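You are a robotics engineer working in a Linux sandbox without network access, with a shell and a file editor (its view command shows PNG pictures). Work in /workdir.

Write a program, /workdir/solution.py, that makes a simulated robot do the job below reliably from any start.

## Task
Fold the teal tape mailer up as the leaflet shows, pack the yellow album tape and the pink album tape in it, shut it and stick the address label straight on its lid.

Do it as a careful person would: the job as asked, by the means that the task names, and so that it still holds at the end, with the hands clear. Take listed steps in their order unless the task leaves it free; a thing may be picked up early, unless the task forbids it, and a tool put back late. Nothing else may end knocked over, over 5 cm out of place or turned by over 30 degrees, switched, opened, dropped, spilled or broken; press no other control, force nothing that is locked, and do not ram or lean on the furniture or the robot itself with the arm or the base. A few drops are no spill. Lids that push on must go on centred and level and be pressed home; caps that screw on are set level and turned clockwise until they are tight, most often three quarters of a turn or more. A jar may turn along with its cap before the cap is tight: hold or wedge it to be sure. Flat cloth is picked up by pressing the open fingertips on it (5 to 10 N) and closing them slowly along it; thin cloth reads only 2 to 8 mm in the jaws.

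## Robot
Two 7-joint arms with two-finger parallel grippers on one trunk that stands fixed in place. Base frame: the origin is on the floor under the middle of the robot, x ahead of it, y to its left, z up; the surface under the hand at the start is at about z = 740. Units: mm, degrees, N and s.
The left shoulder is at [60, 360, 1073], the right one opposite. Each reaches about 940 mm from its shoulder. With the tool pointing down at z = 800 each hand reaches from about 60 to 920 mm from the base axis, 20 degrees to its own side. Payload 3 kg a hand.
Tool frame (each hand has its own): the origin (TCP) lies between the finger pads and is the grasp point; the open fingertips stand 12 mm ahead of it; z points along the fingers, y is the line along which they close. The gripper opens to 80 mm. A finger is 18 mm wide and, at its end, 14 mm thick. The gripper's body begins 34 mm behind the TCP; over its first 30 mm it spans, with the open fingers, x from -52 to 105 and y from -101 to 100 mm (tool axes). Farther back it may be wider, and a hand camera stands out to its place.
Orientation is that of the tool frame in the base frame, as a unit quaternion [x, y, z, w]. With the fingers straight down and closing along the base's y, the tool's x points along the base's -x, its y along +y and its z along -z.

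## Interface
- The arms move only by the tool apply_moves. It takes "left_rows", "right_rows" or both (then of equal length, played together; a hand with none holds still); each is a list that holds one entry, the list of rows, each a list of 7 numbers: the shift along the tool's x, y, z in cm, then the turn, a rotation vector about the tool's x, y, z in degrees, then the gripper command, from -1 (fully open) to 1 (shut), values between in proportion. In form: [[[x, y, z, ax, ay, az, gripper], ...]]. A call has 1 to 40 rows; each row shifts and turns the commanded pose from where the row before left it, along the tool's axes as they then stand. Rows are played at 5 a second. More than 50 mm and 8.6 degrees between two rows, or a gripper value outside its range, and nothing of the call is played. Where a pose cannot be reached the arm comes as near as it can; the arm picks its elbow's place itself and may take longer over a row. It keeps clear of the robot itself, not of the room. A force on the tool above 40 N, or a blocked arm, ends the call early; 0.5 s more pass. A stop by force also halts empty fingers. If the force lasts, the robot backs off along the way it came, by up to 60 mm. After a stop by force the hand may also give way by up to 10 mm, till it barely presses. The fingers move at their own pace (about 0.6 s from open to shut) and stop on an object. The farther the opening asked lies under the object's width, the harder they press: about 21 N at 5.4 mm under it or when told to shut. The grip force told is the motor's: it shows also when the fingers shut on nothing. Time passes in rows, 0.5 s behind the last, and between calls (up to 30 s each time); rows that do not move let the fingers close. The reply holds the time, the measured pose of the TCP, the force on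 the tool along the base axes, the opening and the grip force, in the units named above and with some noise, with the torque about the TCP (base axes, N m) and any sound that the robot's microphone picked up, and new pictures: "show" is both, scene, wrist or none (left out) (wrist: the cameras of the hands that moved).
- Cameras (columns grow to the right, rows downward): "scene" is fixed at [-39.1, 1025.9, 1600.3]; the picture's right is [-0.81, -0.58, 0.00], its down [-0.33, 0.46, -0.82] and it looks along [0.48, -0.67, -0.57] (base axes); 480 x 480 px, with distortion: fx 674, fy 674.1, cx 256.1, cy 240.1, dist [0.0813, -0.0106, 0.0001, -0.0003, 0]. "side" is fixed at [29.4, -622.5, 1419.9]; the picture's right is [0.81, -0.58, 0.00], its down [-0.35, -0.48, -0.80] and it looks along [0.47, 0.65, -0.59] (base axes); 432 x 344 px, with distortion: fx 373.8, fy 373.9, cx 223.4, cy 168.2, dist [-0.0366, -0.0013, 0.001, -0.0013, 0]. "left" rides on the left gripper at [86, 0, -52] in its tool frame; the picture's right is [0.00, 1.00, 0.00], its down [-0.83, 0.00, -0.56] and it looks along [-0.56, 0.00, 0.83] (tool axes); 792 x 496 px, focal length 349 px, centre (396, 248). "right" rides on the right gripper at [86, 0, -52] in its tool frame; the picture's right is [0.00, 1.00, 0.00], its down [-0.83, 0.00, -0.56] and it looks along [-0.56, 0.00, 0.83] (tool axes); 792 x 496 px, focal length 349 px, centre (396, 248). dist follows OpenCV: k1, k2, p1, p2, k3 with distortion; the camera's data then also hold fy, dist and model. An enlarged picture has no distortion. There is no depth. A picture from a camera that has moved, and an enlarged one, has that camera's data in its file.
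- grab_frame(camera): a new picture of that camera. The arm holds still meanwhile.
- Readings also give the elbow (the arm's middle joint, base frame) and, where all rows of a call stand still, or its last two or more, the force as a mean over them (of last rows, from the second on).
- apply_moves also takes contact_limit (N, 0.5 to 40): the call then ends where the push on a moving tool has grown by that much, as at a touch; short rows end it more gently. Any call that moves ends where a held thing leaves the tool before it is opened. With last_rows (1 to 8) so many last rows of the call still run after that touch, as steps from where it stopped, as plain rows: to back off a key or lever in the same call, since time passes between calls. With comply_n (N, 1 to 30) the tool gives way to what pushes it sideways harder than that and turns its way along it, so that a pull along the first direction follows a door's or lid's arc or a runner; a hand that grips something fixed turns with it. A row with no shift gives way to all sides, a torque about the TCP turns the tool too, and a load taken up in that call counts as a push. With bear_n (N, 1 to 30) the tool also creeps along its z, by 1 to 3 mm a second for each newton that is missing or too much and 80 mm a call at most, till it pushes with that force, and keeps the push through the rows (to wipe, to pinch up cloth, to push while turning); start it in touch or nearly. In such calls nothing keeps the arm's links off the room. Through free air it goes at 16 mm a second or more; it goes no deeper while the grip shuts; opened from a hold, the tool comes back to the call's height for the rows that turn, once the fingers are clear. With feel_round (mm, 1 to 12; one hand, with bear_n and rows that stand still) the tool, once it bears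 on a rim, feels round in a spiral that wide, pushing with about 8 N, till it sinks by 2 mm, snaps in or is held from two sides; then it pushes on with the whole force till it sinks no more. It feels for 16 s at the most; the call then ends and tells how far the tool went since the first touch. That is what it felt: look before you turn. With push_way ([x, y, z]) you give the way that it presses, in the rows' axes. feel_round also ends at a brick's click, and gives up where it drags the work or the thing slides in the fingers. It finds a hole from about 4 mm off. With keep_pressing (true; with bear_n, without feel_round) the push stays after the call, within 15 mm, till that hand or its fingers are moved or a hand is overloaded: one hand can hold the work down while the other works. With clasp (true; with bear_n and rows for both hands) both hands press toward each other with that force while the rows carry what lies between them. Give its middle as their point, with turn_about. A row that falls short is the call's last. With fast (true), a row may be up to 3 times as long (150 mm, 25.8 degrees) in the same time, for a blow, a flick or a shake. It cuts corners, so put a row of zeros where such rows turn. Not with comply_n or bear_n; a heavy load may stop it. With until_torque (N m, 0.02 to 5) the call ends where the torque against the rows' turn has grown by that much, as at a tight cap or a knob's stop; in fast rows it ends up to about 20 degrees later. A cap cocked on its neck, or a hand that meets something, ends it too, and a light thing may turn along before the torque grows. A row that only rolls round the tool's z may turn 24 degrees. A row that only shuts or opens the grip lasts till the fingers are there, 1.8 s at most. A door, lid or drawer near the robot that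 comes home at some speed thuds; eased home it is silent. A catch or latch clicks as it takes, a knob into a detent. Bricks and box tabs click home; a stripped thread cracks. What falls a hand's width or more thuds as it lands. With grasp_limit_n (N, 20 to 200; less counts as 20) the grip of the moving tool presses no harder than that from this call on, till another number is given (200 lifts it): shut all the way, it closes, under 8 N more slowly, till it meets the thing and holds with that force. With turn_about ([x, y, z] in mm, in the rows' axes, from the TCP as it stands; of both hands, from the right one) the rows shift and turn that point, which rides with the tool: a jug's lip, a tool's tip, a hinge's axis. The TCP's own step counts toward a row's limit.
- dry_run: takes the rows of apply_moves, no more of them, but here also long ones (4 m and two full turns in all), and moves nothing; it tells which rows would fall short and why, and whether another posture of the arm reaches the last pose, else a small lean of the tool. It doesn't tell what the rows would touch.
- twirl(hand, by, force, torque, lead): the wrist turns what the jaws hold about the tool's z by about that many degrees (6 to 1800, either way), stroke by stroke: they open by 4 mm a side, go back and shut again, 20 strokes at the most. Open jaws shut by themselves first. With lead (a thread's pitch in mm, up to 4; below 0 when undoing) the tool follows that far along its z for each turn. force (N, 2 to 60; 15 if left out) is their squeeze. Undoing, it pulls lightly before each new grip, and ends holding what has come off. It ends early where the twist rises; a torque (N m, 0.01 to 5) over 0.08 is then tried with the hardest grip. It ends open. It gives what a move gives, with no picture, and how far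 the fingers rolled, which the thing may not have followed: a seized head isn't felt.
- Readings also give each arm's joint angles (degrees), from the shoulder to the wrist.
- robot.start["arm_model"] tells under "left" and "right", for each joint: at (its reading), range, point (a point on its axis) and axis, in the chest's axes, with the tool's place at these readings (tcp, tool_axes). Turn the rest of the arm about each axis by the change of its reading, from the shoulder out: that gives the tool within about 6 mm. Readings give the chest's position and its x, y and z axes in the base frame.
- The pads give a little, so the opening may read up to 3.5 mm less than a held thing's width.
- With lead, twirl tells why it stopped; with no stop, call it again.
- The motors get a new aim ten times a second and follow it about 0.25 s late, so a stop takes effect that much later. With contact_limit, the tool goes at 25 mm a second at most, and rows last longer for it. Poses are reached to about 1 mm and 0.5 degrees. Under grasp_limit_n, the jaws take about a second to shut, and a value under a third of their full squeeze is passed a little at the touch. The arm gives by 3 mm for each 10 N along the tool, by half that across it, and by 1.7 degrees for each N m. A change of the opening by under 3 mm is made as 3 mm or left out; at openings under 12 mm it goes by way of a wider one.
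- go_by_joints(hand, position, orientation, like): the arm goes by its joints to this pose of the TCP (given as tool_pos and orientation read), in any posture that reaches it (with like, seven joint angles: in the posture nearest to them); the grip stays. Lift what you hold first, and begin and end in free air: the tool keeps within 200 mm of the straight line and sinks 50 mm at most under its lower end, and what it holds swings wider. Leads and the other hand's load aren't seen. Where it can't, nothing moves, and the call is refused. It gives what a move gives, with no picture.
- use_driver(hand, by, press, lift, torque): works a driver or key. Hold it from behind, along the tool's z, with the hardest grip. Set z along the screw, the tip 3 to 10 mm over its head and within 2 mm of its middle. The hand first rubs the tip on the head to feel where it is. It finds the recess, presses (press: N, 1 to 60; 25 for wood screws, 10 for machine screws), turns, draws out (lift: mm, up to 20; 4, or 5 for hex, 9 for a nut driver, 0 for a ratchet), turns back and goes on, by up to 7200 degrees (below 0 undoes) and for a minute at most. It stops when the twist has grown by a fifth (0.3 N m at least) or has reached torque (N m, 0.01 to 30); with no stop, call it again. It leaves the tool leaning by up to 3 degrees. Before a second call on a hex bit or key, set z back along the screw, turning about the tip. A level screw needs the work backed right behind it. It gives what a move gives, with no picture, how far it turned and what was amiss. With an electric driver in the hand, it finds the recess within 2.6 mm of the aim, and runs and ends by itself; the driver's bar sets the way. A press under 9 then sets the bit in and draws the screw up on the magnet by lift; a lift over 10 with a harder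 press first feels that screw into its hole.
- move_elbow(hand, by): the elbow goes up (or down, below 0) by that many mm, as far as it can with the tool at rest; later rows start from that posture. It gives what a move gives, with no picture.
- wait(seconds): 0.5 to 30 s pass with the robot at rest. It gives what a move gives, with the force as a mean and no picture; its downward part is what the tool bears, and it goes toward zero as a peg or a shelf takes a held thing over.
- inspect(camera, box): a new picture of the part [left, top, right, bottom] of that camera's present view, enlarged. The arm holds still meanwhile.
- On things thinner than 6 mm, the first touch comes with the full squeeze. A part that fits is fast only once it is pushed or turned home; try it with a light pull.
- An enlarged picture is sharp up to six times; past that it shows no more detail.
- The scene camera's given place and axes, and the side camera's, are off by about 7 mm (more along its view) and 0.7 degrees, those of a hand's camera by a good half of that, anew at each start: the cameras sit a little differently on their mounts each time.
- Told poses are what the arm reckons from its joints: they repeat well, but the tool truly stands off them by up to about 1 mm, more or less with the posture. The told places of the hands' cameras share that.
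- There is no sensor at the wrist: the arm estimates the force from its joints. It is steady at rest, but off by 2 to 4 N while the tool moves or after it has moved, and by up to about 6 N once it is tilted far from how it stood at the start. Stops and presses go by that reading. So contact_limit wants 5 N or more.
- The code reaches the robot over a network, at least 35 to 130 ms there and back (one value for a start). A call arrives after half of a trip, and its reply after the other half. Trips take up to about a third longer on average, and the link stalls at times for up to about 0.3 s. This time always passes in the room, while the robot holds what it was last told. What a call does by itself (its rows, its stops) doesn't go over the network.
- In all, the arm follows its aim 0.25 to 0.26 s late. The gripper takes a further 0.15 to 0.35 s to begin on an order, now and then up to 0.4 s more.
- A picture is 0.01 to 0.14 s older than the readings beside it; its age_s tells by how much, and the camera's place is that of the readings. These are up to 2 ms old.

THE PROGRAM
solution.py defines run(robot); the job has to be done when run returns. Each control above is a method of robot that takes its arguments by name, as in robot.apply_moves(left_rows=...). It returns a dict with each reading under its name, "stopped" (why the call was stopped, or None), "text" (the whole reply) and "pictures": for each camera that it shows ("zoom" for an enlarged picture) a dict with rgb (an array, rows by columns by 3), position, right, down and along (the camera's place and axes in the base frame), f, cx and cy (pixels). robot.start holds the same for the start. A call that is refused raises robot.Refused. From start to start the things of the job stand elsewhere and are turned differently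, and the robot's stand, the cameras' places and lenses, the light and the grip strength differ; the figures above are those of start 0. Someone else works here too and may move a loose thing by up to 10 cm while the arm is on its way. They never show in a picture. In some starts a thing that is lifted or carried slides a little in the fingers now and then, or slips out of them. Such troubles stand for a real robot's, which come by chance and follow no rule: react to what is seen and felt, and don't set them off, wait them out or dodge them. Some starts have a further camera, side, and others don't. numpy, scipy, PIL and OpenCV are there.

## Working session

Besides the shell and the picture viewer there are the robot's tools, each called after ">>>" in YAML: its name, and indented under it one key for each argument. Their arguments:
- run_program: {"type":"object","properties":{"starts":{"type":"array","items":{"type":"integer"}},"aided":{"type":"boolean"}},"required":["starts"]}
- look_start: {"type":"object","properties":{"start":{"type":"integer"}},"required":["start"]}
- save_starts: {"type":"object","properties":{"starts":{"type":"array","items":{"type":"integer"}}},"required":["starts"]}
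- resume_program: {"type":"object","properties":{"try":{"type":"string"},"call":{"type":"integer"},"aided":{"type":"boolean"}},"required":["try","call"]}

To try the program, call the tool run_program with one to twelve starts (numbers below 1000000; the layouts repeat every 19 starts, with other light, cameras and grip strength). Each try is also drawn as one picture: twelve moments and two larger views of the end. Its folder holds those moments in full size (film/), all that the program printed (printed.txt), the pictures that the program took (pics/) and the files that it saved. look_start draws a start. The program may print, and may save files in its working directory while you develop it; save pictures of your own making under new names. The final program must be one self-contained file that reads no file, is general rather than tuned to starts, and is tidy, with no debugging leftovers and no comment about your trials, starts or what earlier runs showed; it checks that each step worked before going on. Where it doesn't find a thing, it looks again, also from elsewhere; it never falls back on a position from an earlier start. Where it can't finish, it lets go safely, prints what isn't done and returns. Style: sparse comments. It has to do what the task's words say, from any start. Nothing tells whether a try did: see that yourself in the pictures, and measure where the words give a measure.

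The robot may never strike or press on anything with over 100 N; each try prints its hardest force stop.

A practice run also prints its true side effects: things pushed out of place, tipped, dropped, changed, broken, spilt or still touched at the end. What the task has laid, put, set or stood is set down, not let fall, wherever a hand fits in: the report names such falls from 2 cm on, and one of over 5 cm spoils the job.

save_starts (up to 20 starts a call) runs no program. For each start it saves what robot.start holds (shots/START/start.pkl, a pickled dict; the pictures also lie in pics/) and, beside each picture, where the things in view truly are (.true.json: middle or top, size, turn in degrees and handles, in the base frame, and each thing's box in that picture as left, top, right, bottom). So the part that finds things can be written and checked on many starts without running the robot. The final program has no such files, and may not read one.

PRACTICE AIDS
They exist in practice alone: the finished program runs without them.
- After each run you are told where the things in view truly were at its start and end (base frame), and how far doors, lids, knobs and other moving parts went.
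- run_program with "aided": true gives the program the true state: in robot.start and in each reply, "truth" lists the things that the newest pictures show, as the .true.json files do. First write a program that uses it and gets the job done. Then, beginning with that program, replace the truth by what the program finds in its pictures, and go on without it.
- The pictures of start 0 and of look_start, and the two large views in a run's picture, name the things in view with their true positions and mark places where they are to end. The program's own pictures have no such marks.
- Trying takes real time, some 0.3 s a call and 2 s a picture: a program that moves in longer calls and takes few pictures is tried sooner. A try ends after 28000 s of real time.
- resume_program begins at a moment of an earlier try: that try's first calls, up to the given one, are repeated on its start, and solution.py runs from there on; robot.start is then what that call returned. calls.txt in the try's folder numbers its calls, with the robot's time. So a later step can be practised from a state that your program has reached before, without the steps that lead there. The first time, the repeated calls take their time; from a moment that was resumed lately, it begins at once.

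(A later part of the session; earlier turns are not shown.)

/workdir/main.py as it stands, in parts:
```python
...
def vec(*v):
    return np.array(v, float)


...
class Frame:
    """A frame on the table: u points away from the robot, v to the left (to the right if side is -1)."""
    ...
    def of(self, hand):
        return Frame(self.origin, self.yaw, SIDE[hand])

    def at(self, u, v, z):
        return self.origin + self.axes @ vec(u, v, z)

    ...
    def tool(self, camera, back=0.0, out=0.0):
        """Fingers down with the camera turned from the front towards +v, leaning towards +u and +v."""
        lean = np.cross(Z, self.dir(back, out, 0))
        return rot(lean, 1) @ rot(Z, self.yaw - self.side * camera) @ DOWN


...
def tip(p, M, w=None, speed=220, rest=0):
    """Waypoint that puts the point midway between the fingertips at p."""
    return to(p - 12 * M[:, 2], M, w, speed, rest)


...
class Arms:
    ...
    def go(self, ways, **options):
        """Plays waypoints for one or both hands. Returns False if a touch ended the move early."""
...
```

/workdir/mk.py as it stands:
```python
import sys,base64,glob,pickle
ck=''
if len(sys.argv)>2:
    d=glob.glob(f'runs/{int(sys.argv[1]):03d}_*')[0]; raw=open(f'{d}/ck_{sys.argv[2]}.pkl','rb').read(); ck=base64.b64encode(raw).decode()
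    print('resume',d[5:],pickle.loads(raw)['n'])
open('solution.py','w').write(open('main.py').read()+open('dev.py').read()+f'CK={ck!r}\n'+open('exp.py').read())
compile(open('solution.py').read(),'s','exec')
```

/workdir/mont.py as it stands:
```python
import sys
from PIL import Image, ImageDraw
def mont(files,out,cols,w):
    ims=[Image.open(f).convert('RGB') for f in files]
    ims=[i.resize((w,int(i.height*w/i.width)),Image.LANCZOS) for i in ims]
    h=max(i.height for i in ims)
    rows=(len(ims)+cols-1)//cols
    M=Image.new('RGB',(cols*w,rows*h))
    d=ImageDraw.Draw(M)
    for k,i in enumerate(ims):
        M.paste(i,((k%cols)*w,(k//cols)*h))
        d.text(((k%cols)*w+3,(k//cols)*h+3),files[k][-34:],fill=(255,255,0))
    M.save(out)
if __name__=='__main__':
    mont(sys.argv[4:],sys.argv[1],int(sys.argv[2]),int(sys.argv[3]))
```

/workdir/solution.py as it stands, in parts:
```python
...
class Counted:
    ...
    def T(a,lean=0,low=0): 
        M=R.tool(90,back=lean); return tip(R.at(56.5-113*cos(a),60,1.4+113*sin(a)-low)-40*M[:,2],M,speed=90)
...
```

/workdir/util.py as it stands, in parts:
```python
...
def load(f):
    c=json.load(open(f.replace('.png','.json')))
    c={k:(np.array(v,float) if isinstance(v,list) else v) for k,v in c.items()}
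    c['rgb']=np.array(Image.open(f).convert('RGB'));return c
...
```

>>> run_program:
  starts: [0]
  aided: true

```text
start 0: the program ran to its end; ended at 20 s after 7 calls; force stops 0; side effects: tape mailer front is still touched; tape mailer back is still touched; picture: runs/021_start0/film.png
truly, at the start (base frame, mm): teal tape mailer middle [568.0, 45.0, 741.0], turned -91.0 degrees; yellow album tape middle [468.0, -349.0, 783.0], turned -136.0 degrees; teal tape mailer inside top [572.0, 45.0, 743.0], turned -91.0 degrees; pink album tape middle [516.0, -400.0, 783.0], turned -136.0 degrees; address label middle [470.0, 382.0, 815.0], turned -85.0 degrees; teal tape mailer left wall top middle [572.0, 198.0, 741.0], turned to 0.0 degrees (shut 90.0, open 0.0); teal tape mailer left outer wall middle [571.0, 164.0, 741.0], turned to -0.0 degrees (shut 90.0, open 0.0); teal tape mailer left inner wall middle [573.0, 231.0, 741.0], turned to 0.0 degrees (shut 90.0, open 0.0); teal tape mailer left back ear middle [657.0, 153.0, 741.0], turned to 0.0 degrees (shut 90.0, open 0.0); teal tape mailer left front ear middle [485.0, 156.0, 741.0], turned to -0.0 degrees (shut 90.0, open 0.0); tape holder middle [492.0, -375.0, 751.0], turned -136.0 degrees; teal tape mailer left lid wing middle [744.0, 140.0, 741.0], turned to 0.0 degrees (shut 90.0, open 0.0); mailer leaflet middle [766.0, 390.0, 873.0], turned -88.0 degrees; teal tape mailer back wall middle [656.0, 43.0, 741.0], turned to -0.0 degrees (shut 90.0, open 0.0); label feeder middle [508.0, 385.0, 777.0], turned -85.0 degrees; teal tape mailer front wall middle [482.0, 47.0, 741.0], turned to 0.0 degrees (shut 90.0, open 0.0)
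truly, at the end (base frame, mm): teal tape mailer middle [460.0, 14.0, 766.0], turned -89.0 degrees; yellow album tape middle [468.0, -349.0, 783.0], turned -136.0 degrees; teal tape mailer inside top [465.0, 15.0, 766.0], turned -89.0 degrees; pink album tape middle [516.0, -400.0, 783.0], turned -136.0 degrees; address label middle [470.0, 382.0, 815.0], turned -85.0 degrees; teal tape mailer back wall middle [543.0, 16.0, 743.0], turned to 20.0 degrees (shut 90.0, open 0.0); teal tape mailer front wall middle [382.0, 13.0, 802.0], turned to 6.9 degrees (shut 90.0, open 0.0); teal tape mailer lid middle [628.0, 17.0, 741.0], turned to 2.5 degrees (shut 90.0, open 0.0); teal tape mailer left back ear middle [540.0, 125.0, 743.0], turned to 0.1 degrees (shut 90.0, open 0.0); teal tape mailer right front ear middle [384.0, -96.0, 802.0], turned to 0.0 degrees (shut 90.0, open 0.0); teal tape mailer left lid wing middle [628.0, 116.0, 742.0], turned to 0.2 degrees (shut 90.0, open 0.0); teal tape mailer right back ear middle [543.0, -94.0, 743.0], turned to 0.0 degrees (shut 90.0, open 0.0); teal tape mailer left outer wall middle [459.0, 133.0, 766.0], turned to 0.0 degrees (shut 90.0, open 0.0); teal tape mailer right lid wing middle [630.0, -83.0, 742.0], turned to 0.1 degrees (shut 90.0, open 0.0); teal tape mailer left front ear middle [381.0, 123.0, 802.0], turned to 0.1 degrees (shut 90.0, open 0.0); teal tape mailer tuck flap middle [710.0, 18.0, 742.0], turned to 0.0 degrees (shut 90.0, open 0.0)
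truly, parts that move: teal tape mailer left wall top turns from 90 (shut) to 0 (open) degrees: 0 at the start, 0 to 0 on the way, -0 at the end; teal tape mailer left outer wall turns from 90 (shut) to 0 (open) degrees: -0 at the start, -0 to -0 on the way, 0 at the end; teal tape mailer left inner wall turns from 90 (shut) to 0 (open) degrees: 0 at the start, 0 to 0 on the way, 0 at the end; teal tape mailer left back ear turns from 90 (shut) to 0 (open) degrees: 0 at the start, 0 to 0.1 on the way, 0.1 at the end; teal tape mailer left front ear turns from 90 (shut) to 0 (open) degrees: -0 at the start, -0 to 0.1 on the way, 0.1 at the end; teal tape mailer left lid wing turns from 90 (shut) to 0 (open) degrees: 0 at the start, 0 to 0.2 on the way, 0.2 at the end; teal tape mailer back wall turns from 90 (shut) to 0 (open) degrees: -0 at the start, -0 to 20 on the way, 20 at the end; teal tape mailer front wall turns from 90 (shut) to 0 (open) degrees: 0 at the start, -0.1 to 6.9 on the way, 6.9 at the end
[454.  15. 740.] 1.0
hold #2 t12 L(101.4,21.6,4.7) F(-4,3,21) w79.9 box(1,-0,2) y0 t0
[ck held #2]
push #3 t15 R(-130.0,-25.7,0.0) F(-4,-2,-0) w0.0 box(1,-0,2) y0 t0
a3 #4 t16 R(-129.5,-25.9,8.7) F(-4,-2,-3) w0.0 box(1,-1,4) y0 t3 bw=3
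a10 #5 t18 R(-126.8,-25.8,30.3) F(-4,-2,-2) w0.0 box(2,-0,11) y0 t9 bw=9 fw=3
a20 #6 t19 R(-119.9,-26.1,57.6) F(-7,-3,-2) w0.0 box(4,-1,21) y0 t17 bw=13 fw=5 lid=3
FAILED right hand out of reach, approached as far as the arm can: row 3 (row 3: the arm would meet the other arm; short by 10.0 mm and 0.0 degrees)
fail #7 t20 L(102.6,21.3,5.1) F(-1,2,19) w79.9 R(-112.1,-26.2,75.5) F(-8,-4,0) w0.0 box(6,-1,26) y0 t22 bw=20 fw=7 lid=2
```

```bash
cd /workdir; python3 mont.py v/a.png 4 400 shots/0/pics/000_side.png runs/019_start0/pics/000_side.png $(ls shots/{1,2,3,4,5,6,7,8,9,10}/pics/000_side.png 2>/dev/null | head -3) shots/{1,2,3}/pics/000_scene.png; python3 -c "
import pickle,numpy as np
S=pickle.load(open('shots/0/start.pkl','rb'))
for h in('left','right'):
    m=S['arm_model'][h]
    for k in m: print(h,k,np.round(m[k],2).tolist())
"
```

```text
left at [11.86, 4.08, 6.02, 117.05, -0.49, 58.89, 18.12]
left range [[-164.0, 164.0], [-99.0, 99.0], [-164.0, 164.0], [6.0, 174.0], [-164.0, 164.0], [-33.0, 179.0], [-209.0, 119.0]]
left point [[60.0, 360.0, 0.0], [60.0, 360.0, 0.0], [82.0, 355.4, 315.2], [160.3, 330.1, 309.4], [513.5, 215.2, 181.6], [513.5, 215.2, 181.6], [597.2, 187.8, 74.6]]
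left axis [[0.0, 0.0, -1.0], [0.21, 0.98, 0.0], [-0.07, 0.01, -1.0], [0.31, 0.95, -0.01], [-0.81, 0.27, 0.52], [0.31, 0.95, -0.0], [0.0, 0.0, 1.0]]Traceback (most recent call last):
  File "<string>", line 6, in <module>
    for k in m: print(h,k,np.round(m[k],2).tolist())
                          ~~~~~~~~^^^^^^^^
    return _wrapfunc(a, 'round', decimals=decimals, out=out)
    return _wrapit(obj, method, *args, **kwds)
    result = getattr(arr, method)(*args, **kwds)
numpy._core._exceptions._UFuncOutputCastingError: Cannot cast ufunc 'multiply' output from dtype('float64') to dtype('bool') with casting rule 'same_kind'
```

View /workdir/v/a.png

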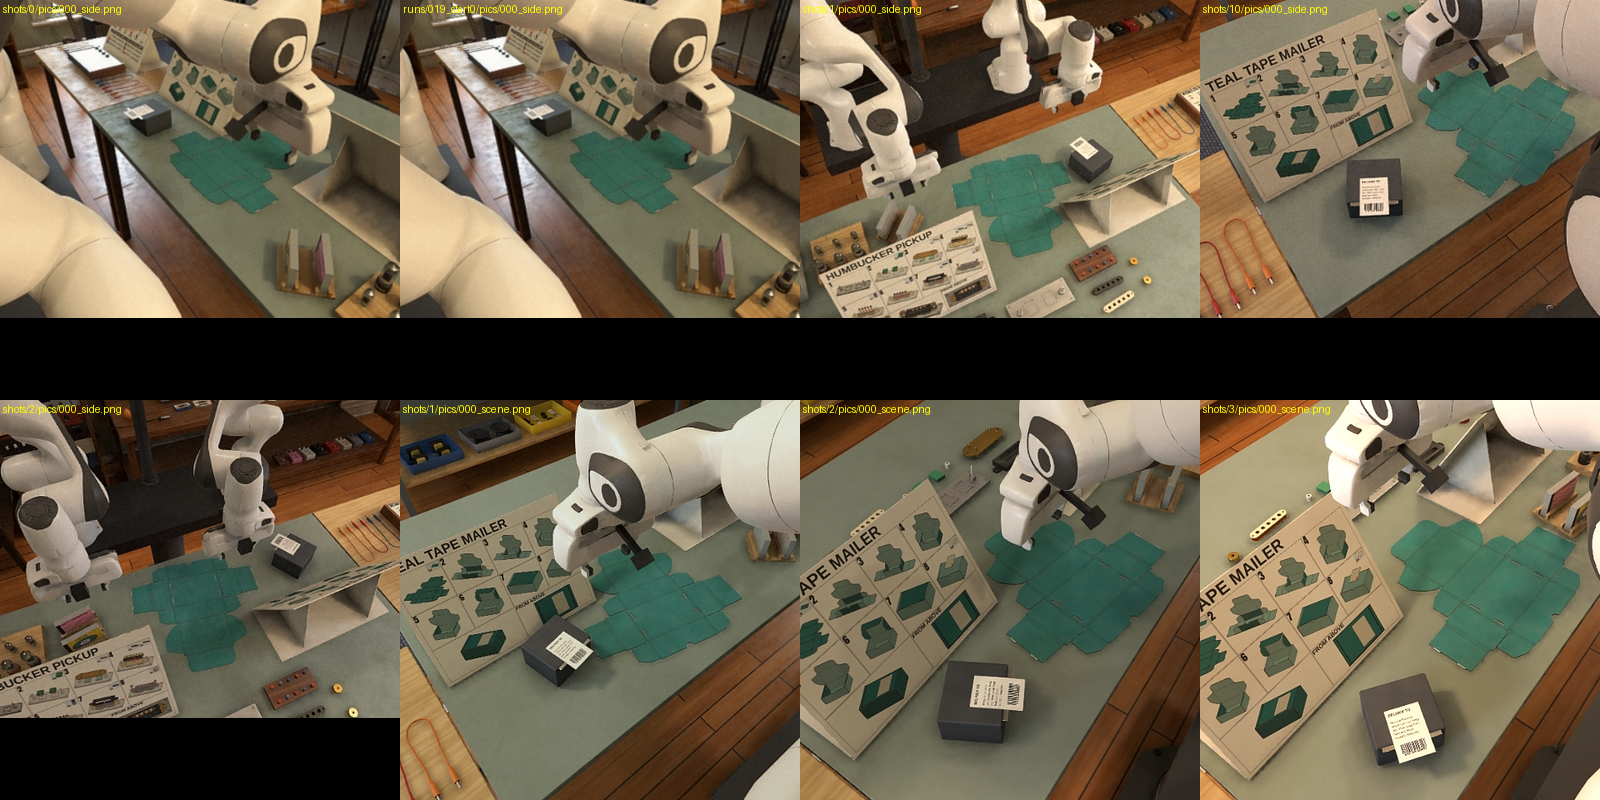

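```bash
cd /workdir; cat > exp.py <<'E'
def experiment(j):
    j.truebox(); rng=np.random.default_rng(1); log=[]; a=j.arms; first=True
    for fix,mov in (('left','right'),('right','left')):
        F=Frame((0,0,740),0).of(fix); G=Frame((0,0,740),0).of(mov)
        j.go({mov:[tip(G.at(400,280,300),G.tool(45))]})
        for x,y,z,cam,back,out in ((560,20,130,0,0,0),(520,60,150,170,15,0),(430,50,150,90,0,0),(400,40,150,60,-20,15)):
            j.go({mov:[tip(G.at(400,280,300),G.tool(45))]})
            j.go({fix:[tip(F.at(x,y,z),F.tool(cam,back,out),0)]})
            for X0,Z0,cam2,b2,o2 in ((x-200,z+70,90,0,0),(x-100,z+20,0,0,0),(x,z,90,0,0),(x+60,z+50,130,0,10),(x-130,z+140,90,-20,0)):
                if X0<270: X0=270
                try: j.go({mov:[tip(G.at(X0,200,Z0),G.tool(cam2,b2,o2),0)]})
                except Failed as e: print('skip',e); continue
                p,M=a.aim[mov]
                for k in range(4):
                    goal=F.at(x,y,z)+vec(*rng.uniform(-1,1,3)*[130,30,90])+vec(-60,0,30)
                    d=goal-p; d/=np.linalg.norm(d)
                    row=[float(v) for v in (*(M.T@d*0.8),0,0,0,1)]
                    r=j.robot.dry_run(**{mov+'_rows':[[row]*40]})
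                    if first: print(r['text'][:900]); first=False
                    log.append(dict(fix=fix,mov=mov,qf=a.last[fix+'_joint angles'],qm=a.last[mov+'_joint angles'],p=p,M=M,d=d,text=r['text']))
    pickle.dump(log,open('log.pkl','wb'))
E
python3 mk.py
```

```text
(no output)
```

>>> run_program:
  starts: [0]
  aided: true

```text
start 0: the program ran to its end; ended at 139 s after 218 calls; force stops 0; side effects: none; picture: runs/022_start0/film.png
truly, at the start (base frame, mm): teal tape mailer middle [568.0, 45.0, 741.0], turned -91.0 degrees; yellow album tape middle [468.0, -349.0, 783.0], turned -136.0 degrees; teal tape mailer inside top [572.0, 45.0, 743.0], turned -91.0 degrees; pink album tape middle [516.0, -400.0, 783.0], turned -136.0 degrees; address label middle [470.0, 382.0, 815.0], turned -85.0 degrees; teal tape mailer left wall top middle [572.0, 198.0, 741.0], turned to 0.0 degrees (shut 90.0, open 0.0); teal tape mailer left outer wall middle [571.0, 164.0, 741.0], turned to -0.0 degrees (shut 90.0, open 0.0); teal tape mailer left inner wall middle [573.0, 231.0, 741.0], turned to 0.0 degrees (shut 90.0, open 0.0); teal tape mailer left back ear middle [657.0, 153.0, 741.0], turned to 0.0 degrees (shut 90.0, open 0.0); teal tape mailer left front ear middle [485.0, 156.0, 741.0], turned to -0.0 degrees (shut 90.0, open 0.0); tape holder middle [492.0, -375.0, 751.0], turned -136.0 degrees; teal tape mailer left lid wing middle [744.0, 140.0, 741.0], turned to 0.0 degrees (shut 90.0, open 0.0); mailer leaflet middle [766.0, 390.0, 873.0], turned -88.0 degrees; teal tape mailer back wall middle [656.0, 43.0, 741.0], turned to -0.0 degrees (shut 90.0, open 0.0); label feeder middle [508.0, 385.0, 777.0], turned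 -85.0 degrees; teal tape mailer front wall middle [482.0, 47.0, 741.0], turned to 0.0 degrees (shut 90.0, open 0.0)
truly, at the end (base frame, mm): teal tape mailer middle [568.0, 45.0, 741.0], turned -91.0 degrees; yellow album tape middle [468.0, -349.0, 783.0], turned -136.0 degrees; teal tape mailer inside top [572.0, 45.0, 743.0], turned -91.0 degrees; pink album tape middle [516.0, -400.0, 783.0], turned -136.0 degrees; address label middle [470.0, 382.0, 815.0], turned -85.0 degrees; teal tape mailer right front ear middle [480.0, -63.0, 741.0], turned to -0.0 degrees (shut 90.0, open 0.0); teal tape mailer front wall middle [482.0, 47.0, 741.0], turned to 0.0 degrees (shut 90.0, open 0.0); teal tape mailer right outer wall middle [566.0, -74.0, 741.0], turned to -0.0 degrees (shut 90.0, open 0.0); teal tape mailer right wall top middle [565.0, -108.0, 741.0], turned to 0.0 degrees (shut 90.0, open 0.0); teal tape mailer right inner wall middle [564.0, -141.0, 741.0], turned to 0.0 degrees (shut 90.0, open 0.0); teal tape mailer left front ear middle [485.0, 156.0, 741.0], turned to -0.0 degrees (shut 90.0, open 0.0); teal tape mailer right back ear middle [652.0, -67.0, 741.0], turned to 0.0 degrees (shut 90.0, open 0.0); teal tape mailer left outer wall middle [571.0, 164.0, 741.0], turned to -0.0 degrees (shut 90.0, open 0.0); teal tape mailer back wall middle [656.0, 43.0, 741.0], turned to -0.0 degrees (shut 90.0, open 0.0); teal tape mailer left wall top middle [572.0, 198.0, 741.0], turned to 0.0 degrees (shut 90.0, open 0.0); teal tape mailer left back ear middle [657.0, 153.0, 741.0], turned to 0.0 degrees (shut 90.0, open 0.0)
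truly, parts that move: teal tape mailer left wall top turns from 90 (shut) to 0 (open) degrees: 0 at the start, 0 to 0 on the way, 0 at the end; teal tape mailer left outer wall turns from 90 (shut) to 0 (open) degrees: -0 at the start, -0 to -0 on the way, -0 at the end; teal tape mailer left inner wall turns from 90 (shut) to 0 (open) degrees: 0 at the start, 0 to 0 on the way, 0 at the end; teal tape mailer left back ear turns from 90 (shut) to 0 (open) degrees: 0 at the start, 0 to 0 on the way, 0 at the end; teal tape mailer left front ear turns from 90 (shut) to 0 (open) degrees: -0 at the start, -0 to -0 on the way, -0 at the end; teal tape mailer left lid wing turns from 90 (shut) to 0 (open) degrees: 0 at the start, 0 to 0 on the way, 0 at the end; teal tape mailer back wall turns from 90 (shut) to 0 (open) degrees: -0 at the start, -0 to -0 on the way, -0 at the end; teal tape mailer front wall turns from 90 (shut) to 0 (open) degrees: 0 at the start, 0 to 0 on the way, 0 at the end
right hand would fall short: row 19, 20, 21, 22, 23, 24, 25, 26, 27, 28, 29, 30, 31, 32, 33, 34, 35, 36, 37, 38, 39, 40 (row 19: the arm would meet the other arm; short by 8.0 mm and 0.0 degrees; no clear posture reaches the last pose from here)
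```

```bash
cd /workdir; ls; cat main.py
```

```text
dev.py
exp.py
kin.py
lay.py
lib0.py
main.py
mk.py
mont.py
pics
runs
shots
solution.py
start0
util.py
v
import numpy as np
import cv2
from scipy.spatial.transform import Rotation

X, Y, Z = np.eye(3)
DOWN = np.diag([-1.0, 1.0, -1.0])
SIDE = {'left': 1, 'right': -1}
OTHER = {'left': 'right', 'right': 'left'}


def vec(*v):
    return np.array(v, float)


def rot(axis, deg):
    return Rotation.from_rotvec(np.asarray(axis, float) * np.radians(deg)).as_matrix()


def sin(deg):
    return np.sin(np.radians(deg))


def cos(deg):
    return np.cos(np.radians(deg))


class Failed(Exception):
    pass


class Frame:
    """A frame on the table: u points away from the robot, v to the left (to the right if side is -1)."""

    def __init__(self, origin, yaw, side=1):
        self.origin, self.yaw, self.side = np.array(origin, float), yaw, side
        self.axes = rot(Z, yaw) * [1, side, 1]

    def of(self, hand):
        return Frame(self.origin, self.yaw, SIDE[hand])

    def at(self, u, v, z):
        return self.origin + self.axes @ vec(u, v, z)

    def dir(self, u, v, z):
        return self.axes @ vec(u, v, z)

    def local(self, p):
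        return (np.asarray(p, float) - self.origin) @ self.axes

    def tool(self, camera, back=0.0, out=0.0):
        """Fingers down with the camera turned from the front towards +v, leaning towards +u and +v."""
        lean = np.cross(Z, self.dir(back, out, 0))
        return rot(lean, 1) @ rot(Z, self.yaw - self.side * camera) @ DOWN


def to(p=None, M=None, w=None, speed=220, rest=0):
    return p, M, w, speed, rest


def tip(p, M, w=None, speed=220, rest=0):
    """Waypoint that puts the point midway between the fingertips at p."""
    return to(p - 12 * M[:, 2], M, w, speed, rest)


def across(M, way):
    """The closing direction of the jaws, signed to agree with way."""
    return M[:, 1] * np.sign(M[:, 1] @ way)


class Arms:
    def __init__(self, robot):
        self.robot, self.last = robot, robot.start
        self.aim = {h: self.pose(h) for h in SIDE}
        self.gap = {h: float(np.clip(robot.start[h + '_width'], 0, 80)) for h in SIDE}

    def pose(self, hand):
        return (np.array(self.last[hand + '_tool_pos'], float),
                Rotation.from_quat(self.last[hand + '_orientation']).as_matrix())

    def width(self, hand):
        return self.last[hand + '_width']

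    def force(self, hand):
        return np.array(self.last.get(hand + '_mean force', self.last[hand + '_force']), float)

    def rows(self, hand, way):
        (p, M), gap, rows = self.aim[hand], self.gap[hand], []
        for q, N, w, speed, rest in way:
            q, N, gap = p if q is None else q, M if N is None else N, gap if w is None else w
            turn = Rotation.from_matrix(M.T @ N).as_rotvec(degrees=True)
            n = max(1, int(np.ceil(max(np.linalg.norm(q - p) * 5 / speed, np.linalg.norm(turn) / 8.4) - 1e-6)))
            for _ in range(n):
                rows.append([*(M.T @ (q - p) / n / 10), *(turn / n), 1 - gap / 40])
                M = M @ rot(turn, 1 / n)
            rows += [[0] * 6 + [1 - gap / 40]] * rest
            p = q
        self.aim[hand], self.gap[hand] = (p, M), gap
        return [[float(v) for v in row] for row in rows]

    def go(self, ways, **options):
        """Plays waypoints for one or both hands. Returns False if a touch ended the move early."""
        rows = {h: self.rows(h, way) for h, way in ways.items()}
        n = max(map(len, rows.values()))
        for r in rows.values():
            r += [[0.0] * 6 + r[-1][6:]] * (n - len(r))
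        for i in range(0, n, 40):
            self.last = self.robot.apply_moves(**{h + '_rows': [r[i:i + 40]] for h, r in rows.items()}, **options)
            short = 'out of reach' in self.last['text']
            if self.last['stopped'] or short:
                for h in rows:
                    self.aim[h] = self.pose(h)
                if short or 'contact_limit' not in options:
                    raise Failed(self.last['stopped'] or next(t for t in self.last['text'].split('\n') if 'out of reach' in t))
                return False
        return True

    def wait(self, seconds):
        self.last = self.robot.wait(seconds=seconds)


def press(f, u, v, M, w, z, depth):
    """Waypoints that set the fingertips gently on a surface at height z and press depth mm into it."""
    return [tip(f.at(u, v, z + 9), M, w, rest=1), tip(f.at(u, v, z - 2), M, speed=14),
            tip(f.at(u, v, z - depth), M, speed=25)]


class Job:
    def __init__(self, robot):
        self.robot, self.arms = robot, Arms(robot)
        self.go = self.arms.go
        self.box = None
```

```bash
cd /workdir; cat dev.py; cat mk.py; cat kin.py; cat util.py; cat exp.py; ls runs
```

```text
# ---- dev shim
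import pickle, base64
class Counted:
    def __init__(s, r, n=0): s.r=r; s.n=n; s.start=r.start; s.Refused=r.Refused; s.truth=r.start.get('truth',[])
    def __getattr__(s, k):
        f=getattr(s.r,k)
        def g(**kw):
            o=f(**kw); s.n+=1
            if isinstance(o,dict) and o.get('truth'): s.truth=o['truth']
            return o
        return g
ABBR={'front wall':'fw','back wall':'bw','lid':'lid','tuck flap':'tuck'}
def _tr(self):
    o=[]
    for t in self.robot.truth:
        n=t['name'].replace('teal tape mailer','').strip()
        if 'now' in t:
            if abs(t['now'])>=1.5: o.append(f"{ABBR.get(n) or ''.join(w[0] for w in n.split())}={t['now']:.0f}")
        elif n=='' and self.box is not None:
            c=self.box.local(t['centre']); o.insert(0,f"box({c[0]:.0f},{c[1]:.0f},{c[2]:.0f}) y{t['yaw']+90-self.box.yaw:.0f} t{t['tilt']}")
    return ' '.join(o[:1]+sorted(o[1:]))
def _tell(self,tag,*hands):
    a=self.arms; r=a.last; f=self.box or Frame((0,0,740),0); o=[]
    for h in hands:
        p,M=a.pose(h); q=f.local(p+M@vec(0,0,12)); F=f.axes.T@a.force(h)
        o.append(f"{h[0].upper()}({q[0]:.1f},{q[1]:.1f},{q[2]:.1f}) F({F[0]:.0f},{F[1]:.0f},{F[2]:.0f}) w{a.width(h)}")
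    snd=[l for l in r['text'].split('\n') if any(k in l for k in('sound','click','thud'))]
    print(f"{tag} #{self.robot.n} t{r['clock']:.0f}",*o,_tr(self),*snd)
def _true(self,name):
    return next((t for t in self.robot.truth if t['name']==name),None)
def _truebox(self):
    t=_true(self,'teal tape mailer'); self.box=Frame((*t['centre'][:2],740),t['yaw']+90)
def _mark(self,name):
    st={k:v for k,v in self.__dict__.items() if k not in('robot','arms','go')}
    enc=lambda v:('F',v.origin,v.yaw,v.side) if isinstance(v,Frame) else v
    pickle.dump(dict(n=self.robot.n,aim=self.arms.aim,gap=self.arms.gap,st={k:enc(v) for k,v in st.items()}),open(f'ck_{name}.pkl','wb'))
    print(f'[ck {name} #{self.robot.n}]')
def _snap(self,*cams):
    for c in cams: self.robot.grab_frame(camera=c)
def _zoom(self,cam,centre=None,size=300):
    c=self.robot.start['pictures'].get(cam) or self.cams[cam]; P=self.box.at(*(centre or (0,0,50)))
    d=P-np.array(c['position']); z=d@np.array(c['along']); x=c['cx']+c['f']*(d@np.array(c['right']))/z; y=c['cy']+c['f']*(d@np.array(c['down']))/z
    r=size/2*c['f']/z; W,H=c['size'] if 'size' in c else c['rgb'].shape[1::-1]
    self.robot.inspect(camera=cam,box=[int(max(0,x-r)),int(max(0,y-r)),int(min(W,x+r)),int(min(H,y+r))])
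Job.tell=_tell; Job.true=_true; Job.truebox=_truebox; Job.mark=_mark; Job.snap=_snap; Job.zoom=_zoom
def begin(robot):
    ck=pickle.loads(base64.b64decode(CK)) if CK else None
    robot.start.setdefault('pictures',{})
    j=Job(Counted(robot,ck['n'] if ck else 0))
    if ck:
        j.arms.aim,j.arms.gap=ck['aim'],ck['gap']
        for k,v in ck['st'].items(): setattr(j,k,Frame(*v[1:]) if isinstance(v,tuple) and len(v)==4 and isinstance(v[0],str) and v[0]=='F' else v)
    else:
        j.cams={k:{**{q:c[q] for q in('position','right','down','along','f','cx','cy')},'size':c['rgb'].shape[1::-1]} for k,c in robot.start['pictures'].items() if k in('scene','side')}
    return j
def run(robot):
    j=begin(robot)
    try: experiment(j)
    except Failed as e:
        print('FAILED',e); j.tell('fail','left','right')
import sys,base64,glob,pickle
ck=''
if len(sys.argv)>2:
    d=glob.glob(f'runs/{int(sys.argv[1]):03d}_*')[0]; raw=open(f'{d}/ck_{sys.argv[2]}.pkl','rb').read(); ck=base64.b64encode(raw).decode()
    print('resume',d[5:],pickle.loads(raw)['n'])
open('solution.py','w').write(open('main.py').read()+open('dev.py').read()+f'CK={ck!r}\n'+open('exp.py').read())
compile(open('solution.py').read(),'s','exec')
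import numpy as np,pickle
from scipy.spatial.transform import Rotation as R
S=pickle.load(open('/workdir/shots/0/start.pkl','rb'))
def rodr(a,t):
    K=np.array([[0,-a[2],a[1]],[a[2],0,-a[0]],[-a[1],a[0],0]]);return np.eye(3)+np.sin(t)*K+(1-np.cos(t))*K@K
class Kin:
    def __init__(s,h,start=S):
        m=start['arm_model'][h];s.at=np.array(m['at']);s.rng=np.array(m['range']);c=np.array([0,0,1073.])
        s.P=np.array(m['point'])+c;s.A=np.array(m['axis']);s.A/=np.linalg.norm(s.A,axis=1)[:,None]
        s.tcp=np.array(m['tcp'])+c;s.T=R.from_matrix(np.array(m['tool_axes']).T).as_matrix()
    def fk(s,q):
        M=np.eye(3);t=np.zeros(3);P=[];A=[]
        for i in range(7):
            P.append(M@s.P[i]+t);A.append(M@s.A[i])
            Q=rodr(s.A[i],np.radians(q[i]-s.at[i]));t=t+M@(s.P[i]-Q@s.P[i]);M=M@Q
        return M@s.tcp+t,M@s.T,np.array(P),np.array(A)
    def ik(s,p,M,q,it=60,q0=None):
        q=np.array(q,float)
        for _ in range(it):
            x,N,P,A=s.fk(q);e=np.r_[(p-x)/300,R.from_matrix(M@N.T).as_rotvec()]
            if np.linalg.norm(e)<1e-4:break
            J=np.r_[np.cross(A,x-P).T/300,A.T]
            m=np.minimum(q-s.rng[:,0],s.rng[:,1]-q);w=np.clip(m/25,0.02,1)
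            Jw=J*w;d=w*(Jw.T@np.linalg.solve(Jw@Jw.T+1e-4*np.eye(6),e))
            d*=min(1,0.3/np.abs(d).max());q=np.clip(q+np.degrees(d),s.rng[:,0],s.rng[:,1])
        return q,np.linalg.norm(e)
    def track(s,p,M,q,n=12):
        x,N,_,_=s.fk(q);rv=R.from_matrix(M@N.T).as_rotvec()
        for k in range(1,n+1): q,e=s.ik(x+(p-x)*k/n,R.from_rotvec(rv*k/n).as_matrix()@N,q,25)
        return q,e
import json,numpy as np,cv2
from PIL import Image
def load(f):
    c=json.load(open(f.replace('.png','.json')))
    c={k:(np.array(v,float) if isinstance(v,list) else v) for k,v in c.items()}
    c['rgb']=np.array(Image.open(f).convert('RGB'));return c
def proj(c,P):
    d=np.asarray(P,float)-c['position'];z=d@c['along']
    x=d@c['right']/z;y=d@c['down']/z
    if 'dist' in c:
        k1,k2,p1,p2,k3=c['dist'];r2=x*x+y*y;s=1+k1*r2+k2*r2**2+k3*r2**3
        x,y=x*s+2*p1*x*y+p2*(r2+2*x*x),y*s+p1*(r2+2*y*y)+2*p2*x*y
    return np.stack([c['cx']+c['f']*x,c['cy']+c.get('fy',c['f'])*y],-1)
def ray(c,u,v): return c['along']+c['right']*(u-c['cx'])/c['f']+c['down']*(v-c['cy'])/c['f']
def back(c,u,v,z):
    d=ray(c,u,v);return c['position']+d*(z-c['position'][2])/d[2]
def experiment(j):
    j.truebox(); rng=np.random.default_rng(1); log=[]; a=j.arms; first=True
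    for fix,mov in (('left','right'),('right','left')):
        F=Frame((0,0,740),0).of(fix); G=Frame((0,0,740),0).of(mov)
        j.go({mov:[tip(G.at(400,280,300),G.tool(45))]})
        for x,y,z,cam,back,out in ((560,20,130,0,0,0),(520,60,150,170,15,0),(430,50,150,90,0,0),(400,40,150,60,-20,15)):
            j.go({mov:[tip(G.at(400,280,300),G.tool(45))]})
            j.go({fix:[tip(F.at(x,y,z),F.tool(cam,back,out),0)]})
            for X0,Z0,cam2,b2,o2 in ((x-200,z+70,90,0,0),(x-100,z+20,0,0,0),(x,z,90,0,0),(x+60,z+50,130,0,10),(x-130,z+140,90,-20,0)):
                if X0<270: X0=270
                try: j.go({mov:[tip(G.at(X0,200,Z0),G.tool(cam2,b2,o2),0)]})
                except Failed as e: print('skip',e); continue
                p,M=a.aim[mov]
                for k in range(4):
                    goal=F.at(x,y,z)+vec(*rng.uniform(-1,1,3)*[130,30,90])+vec(-60,0,30)
                    d=goal-p; d/=np.linalg.norm(d)
                    row=[float(v) for v in (*(M.T@d*0.8),0,0,0,1)]
                    r=j.robot.dry_run(**{mov+'_rows':[[row]*40]})
                    if first: print(r['text'][:900]); first=False
                    log.append(dict(fix=fix,mov=mov,qf=a.last[fix+'_joint angles'],qm=a.last[mov+'_joint angles'],p=p,M=M,d=d,text=r['text']))
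    pickle.dump(log,open('log.pkl','wb'))
002_start0
003_start0
004_start0
005_start0
006_start0
007_start0
008_start0
009_start0
010_start0
011_start0
012_start0
013_start0
014_start0
015_start0
016_start0
017_start0
018_start0
019_start0
020_start0
021_start0
022_start0
```

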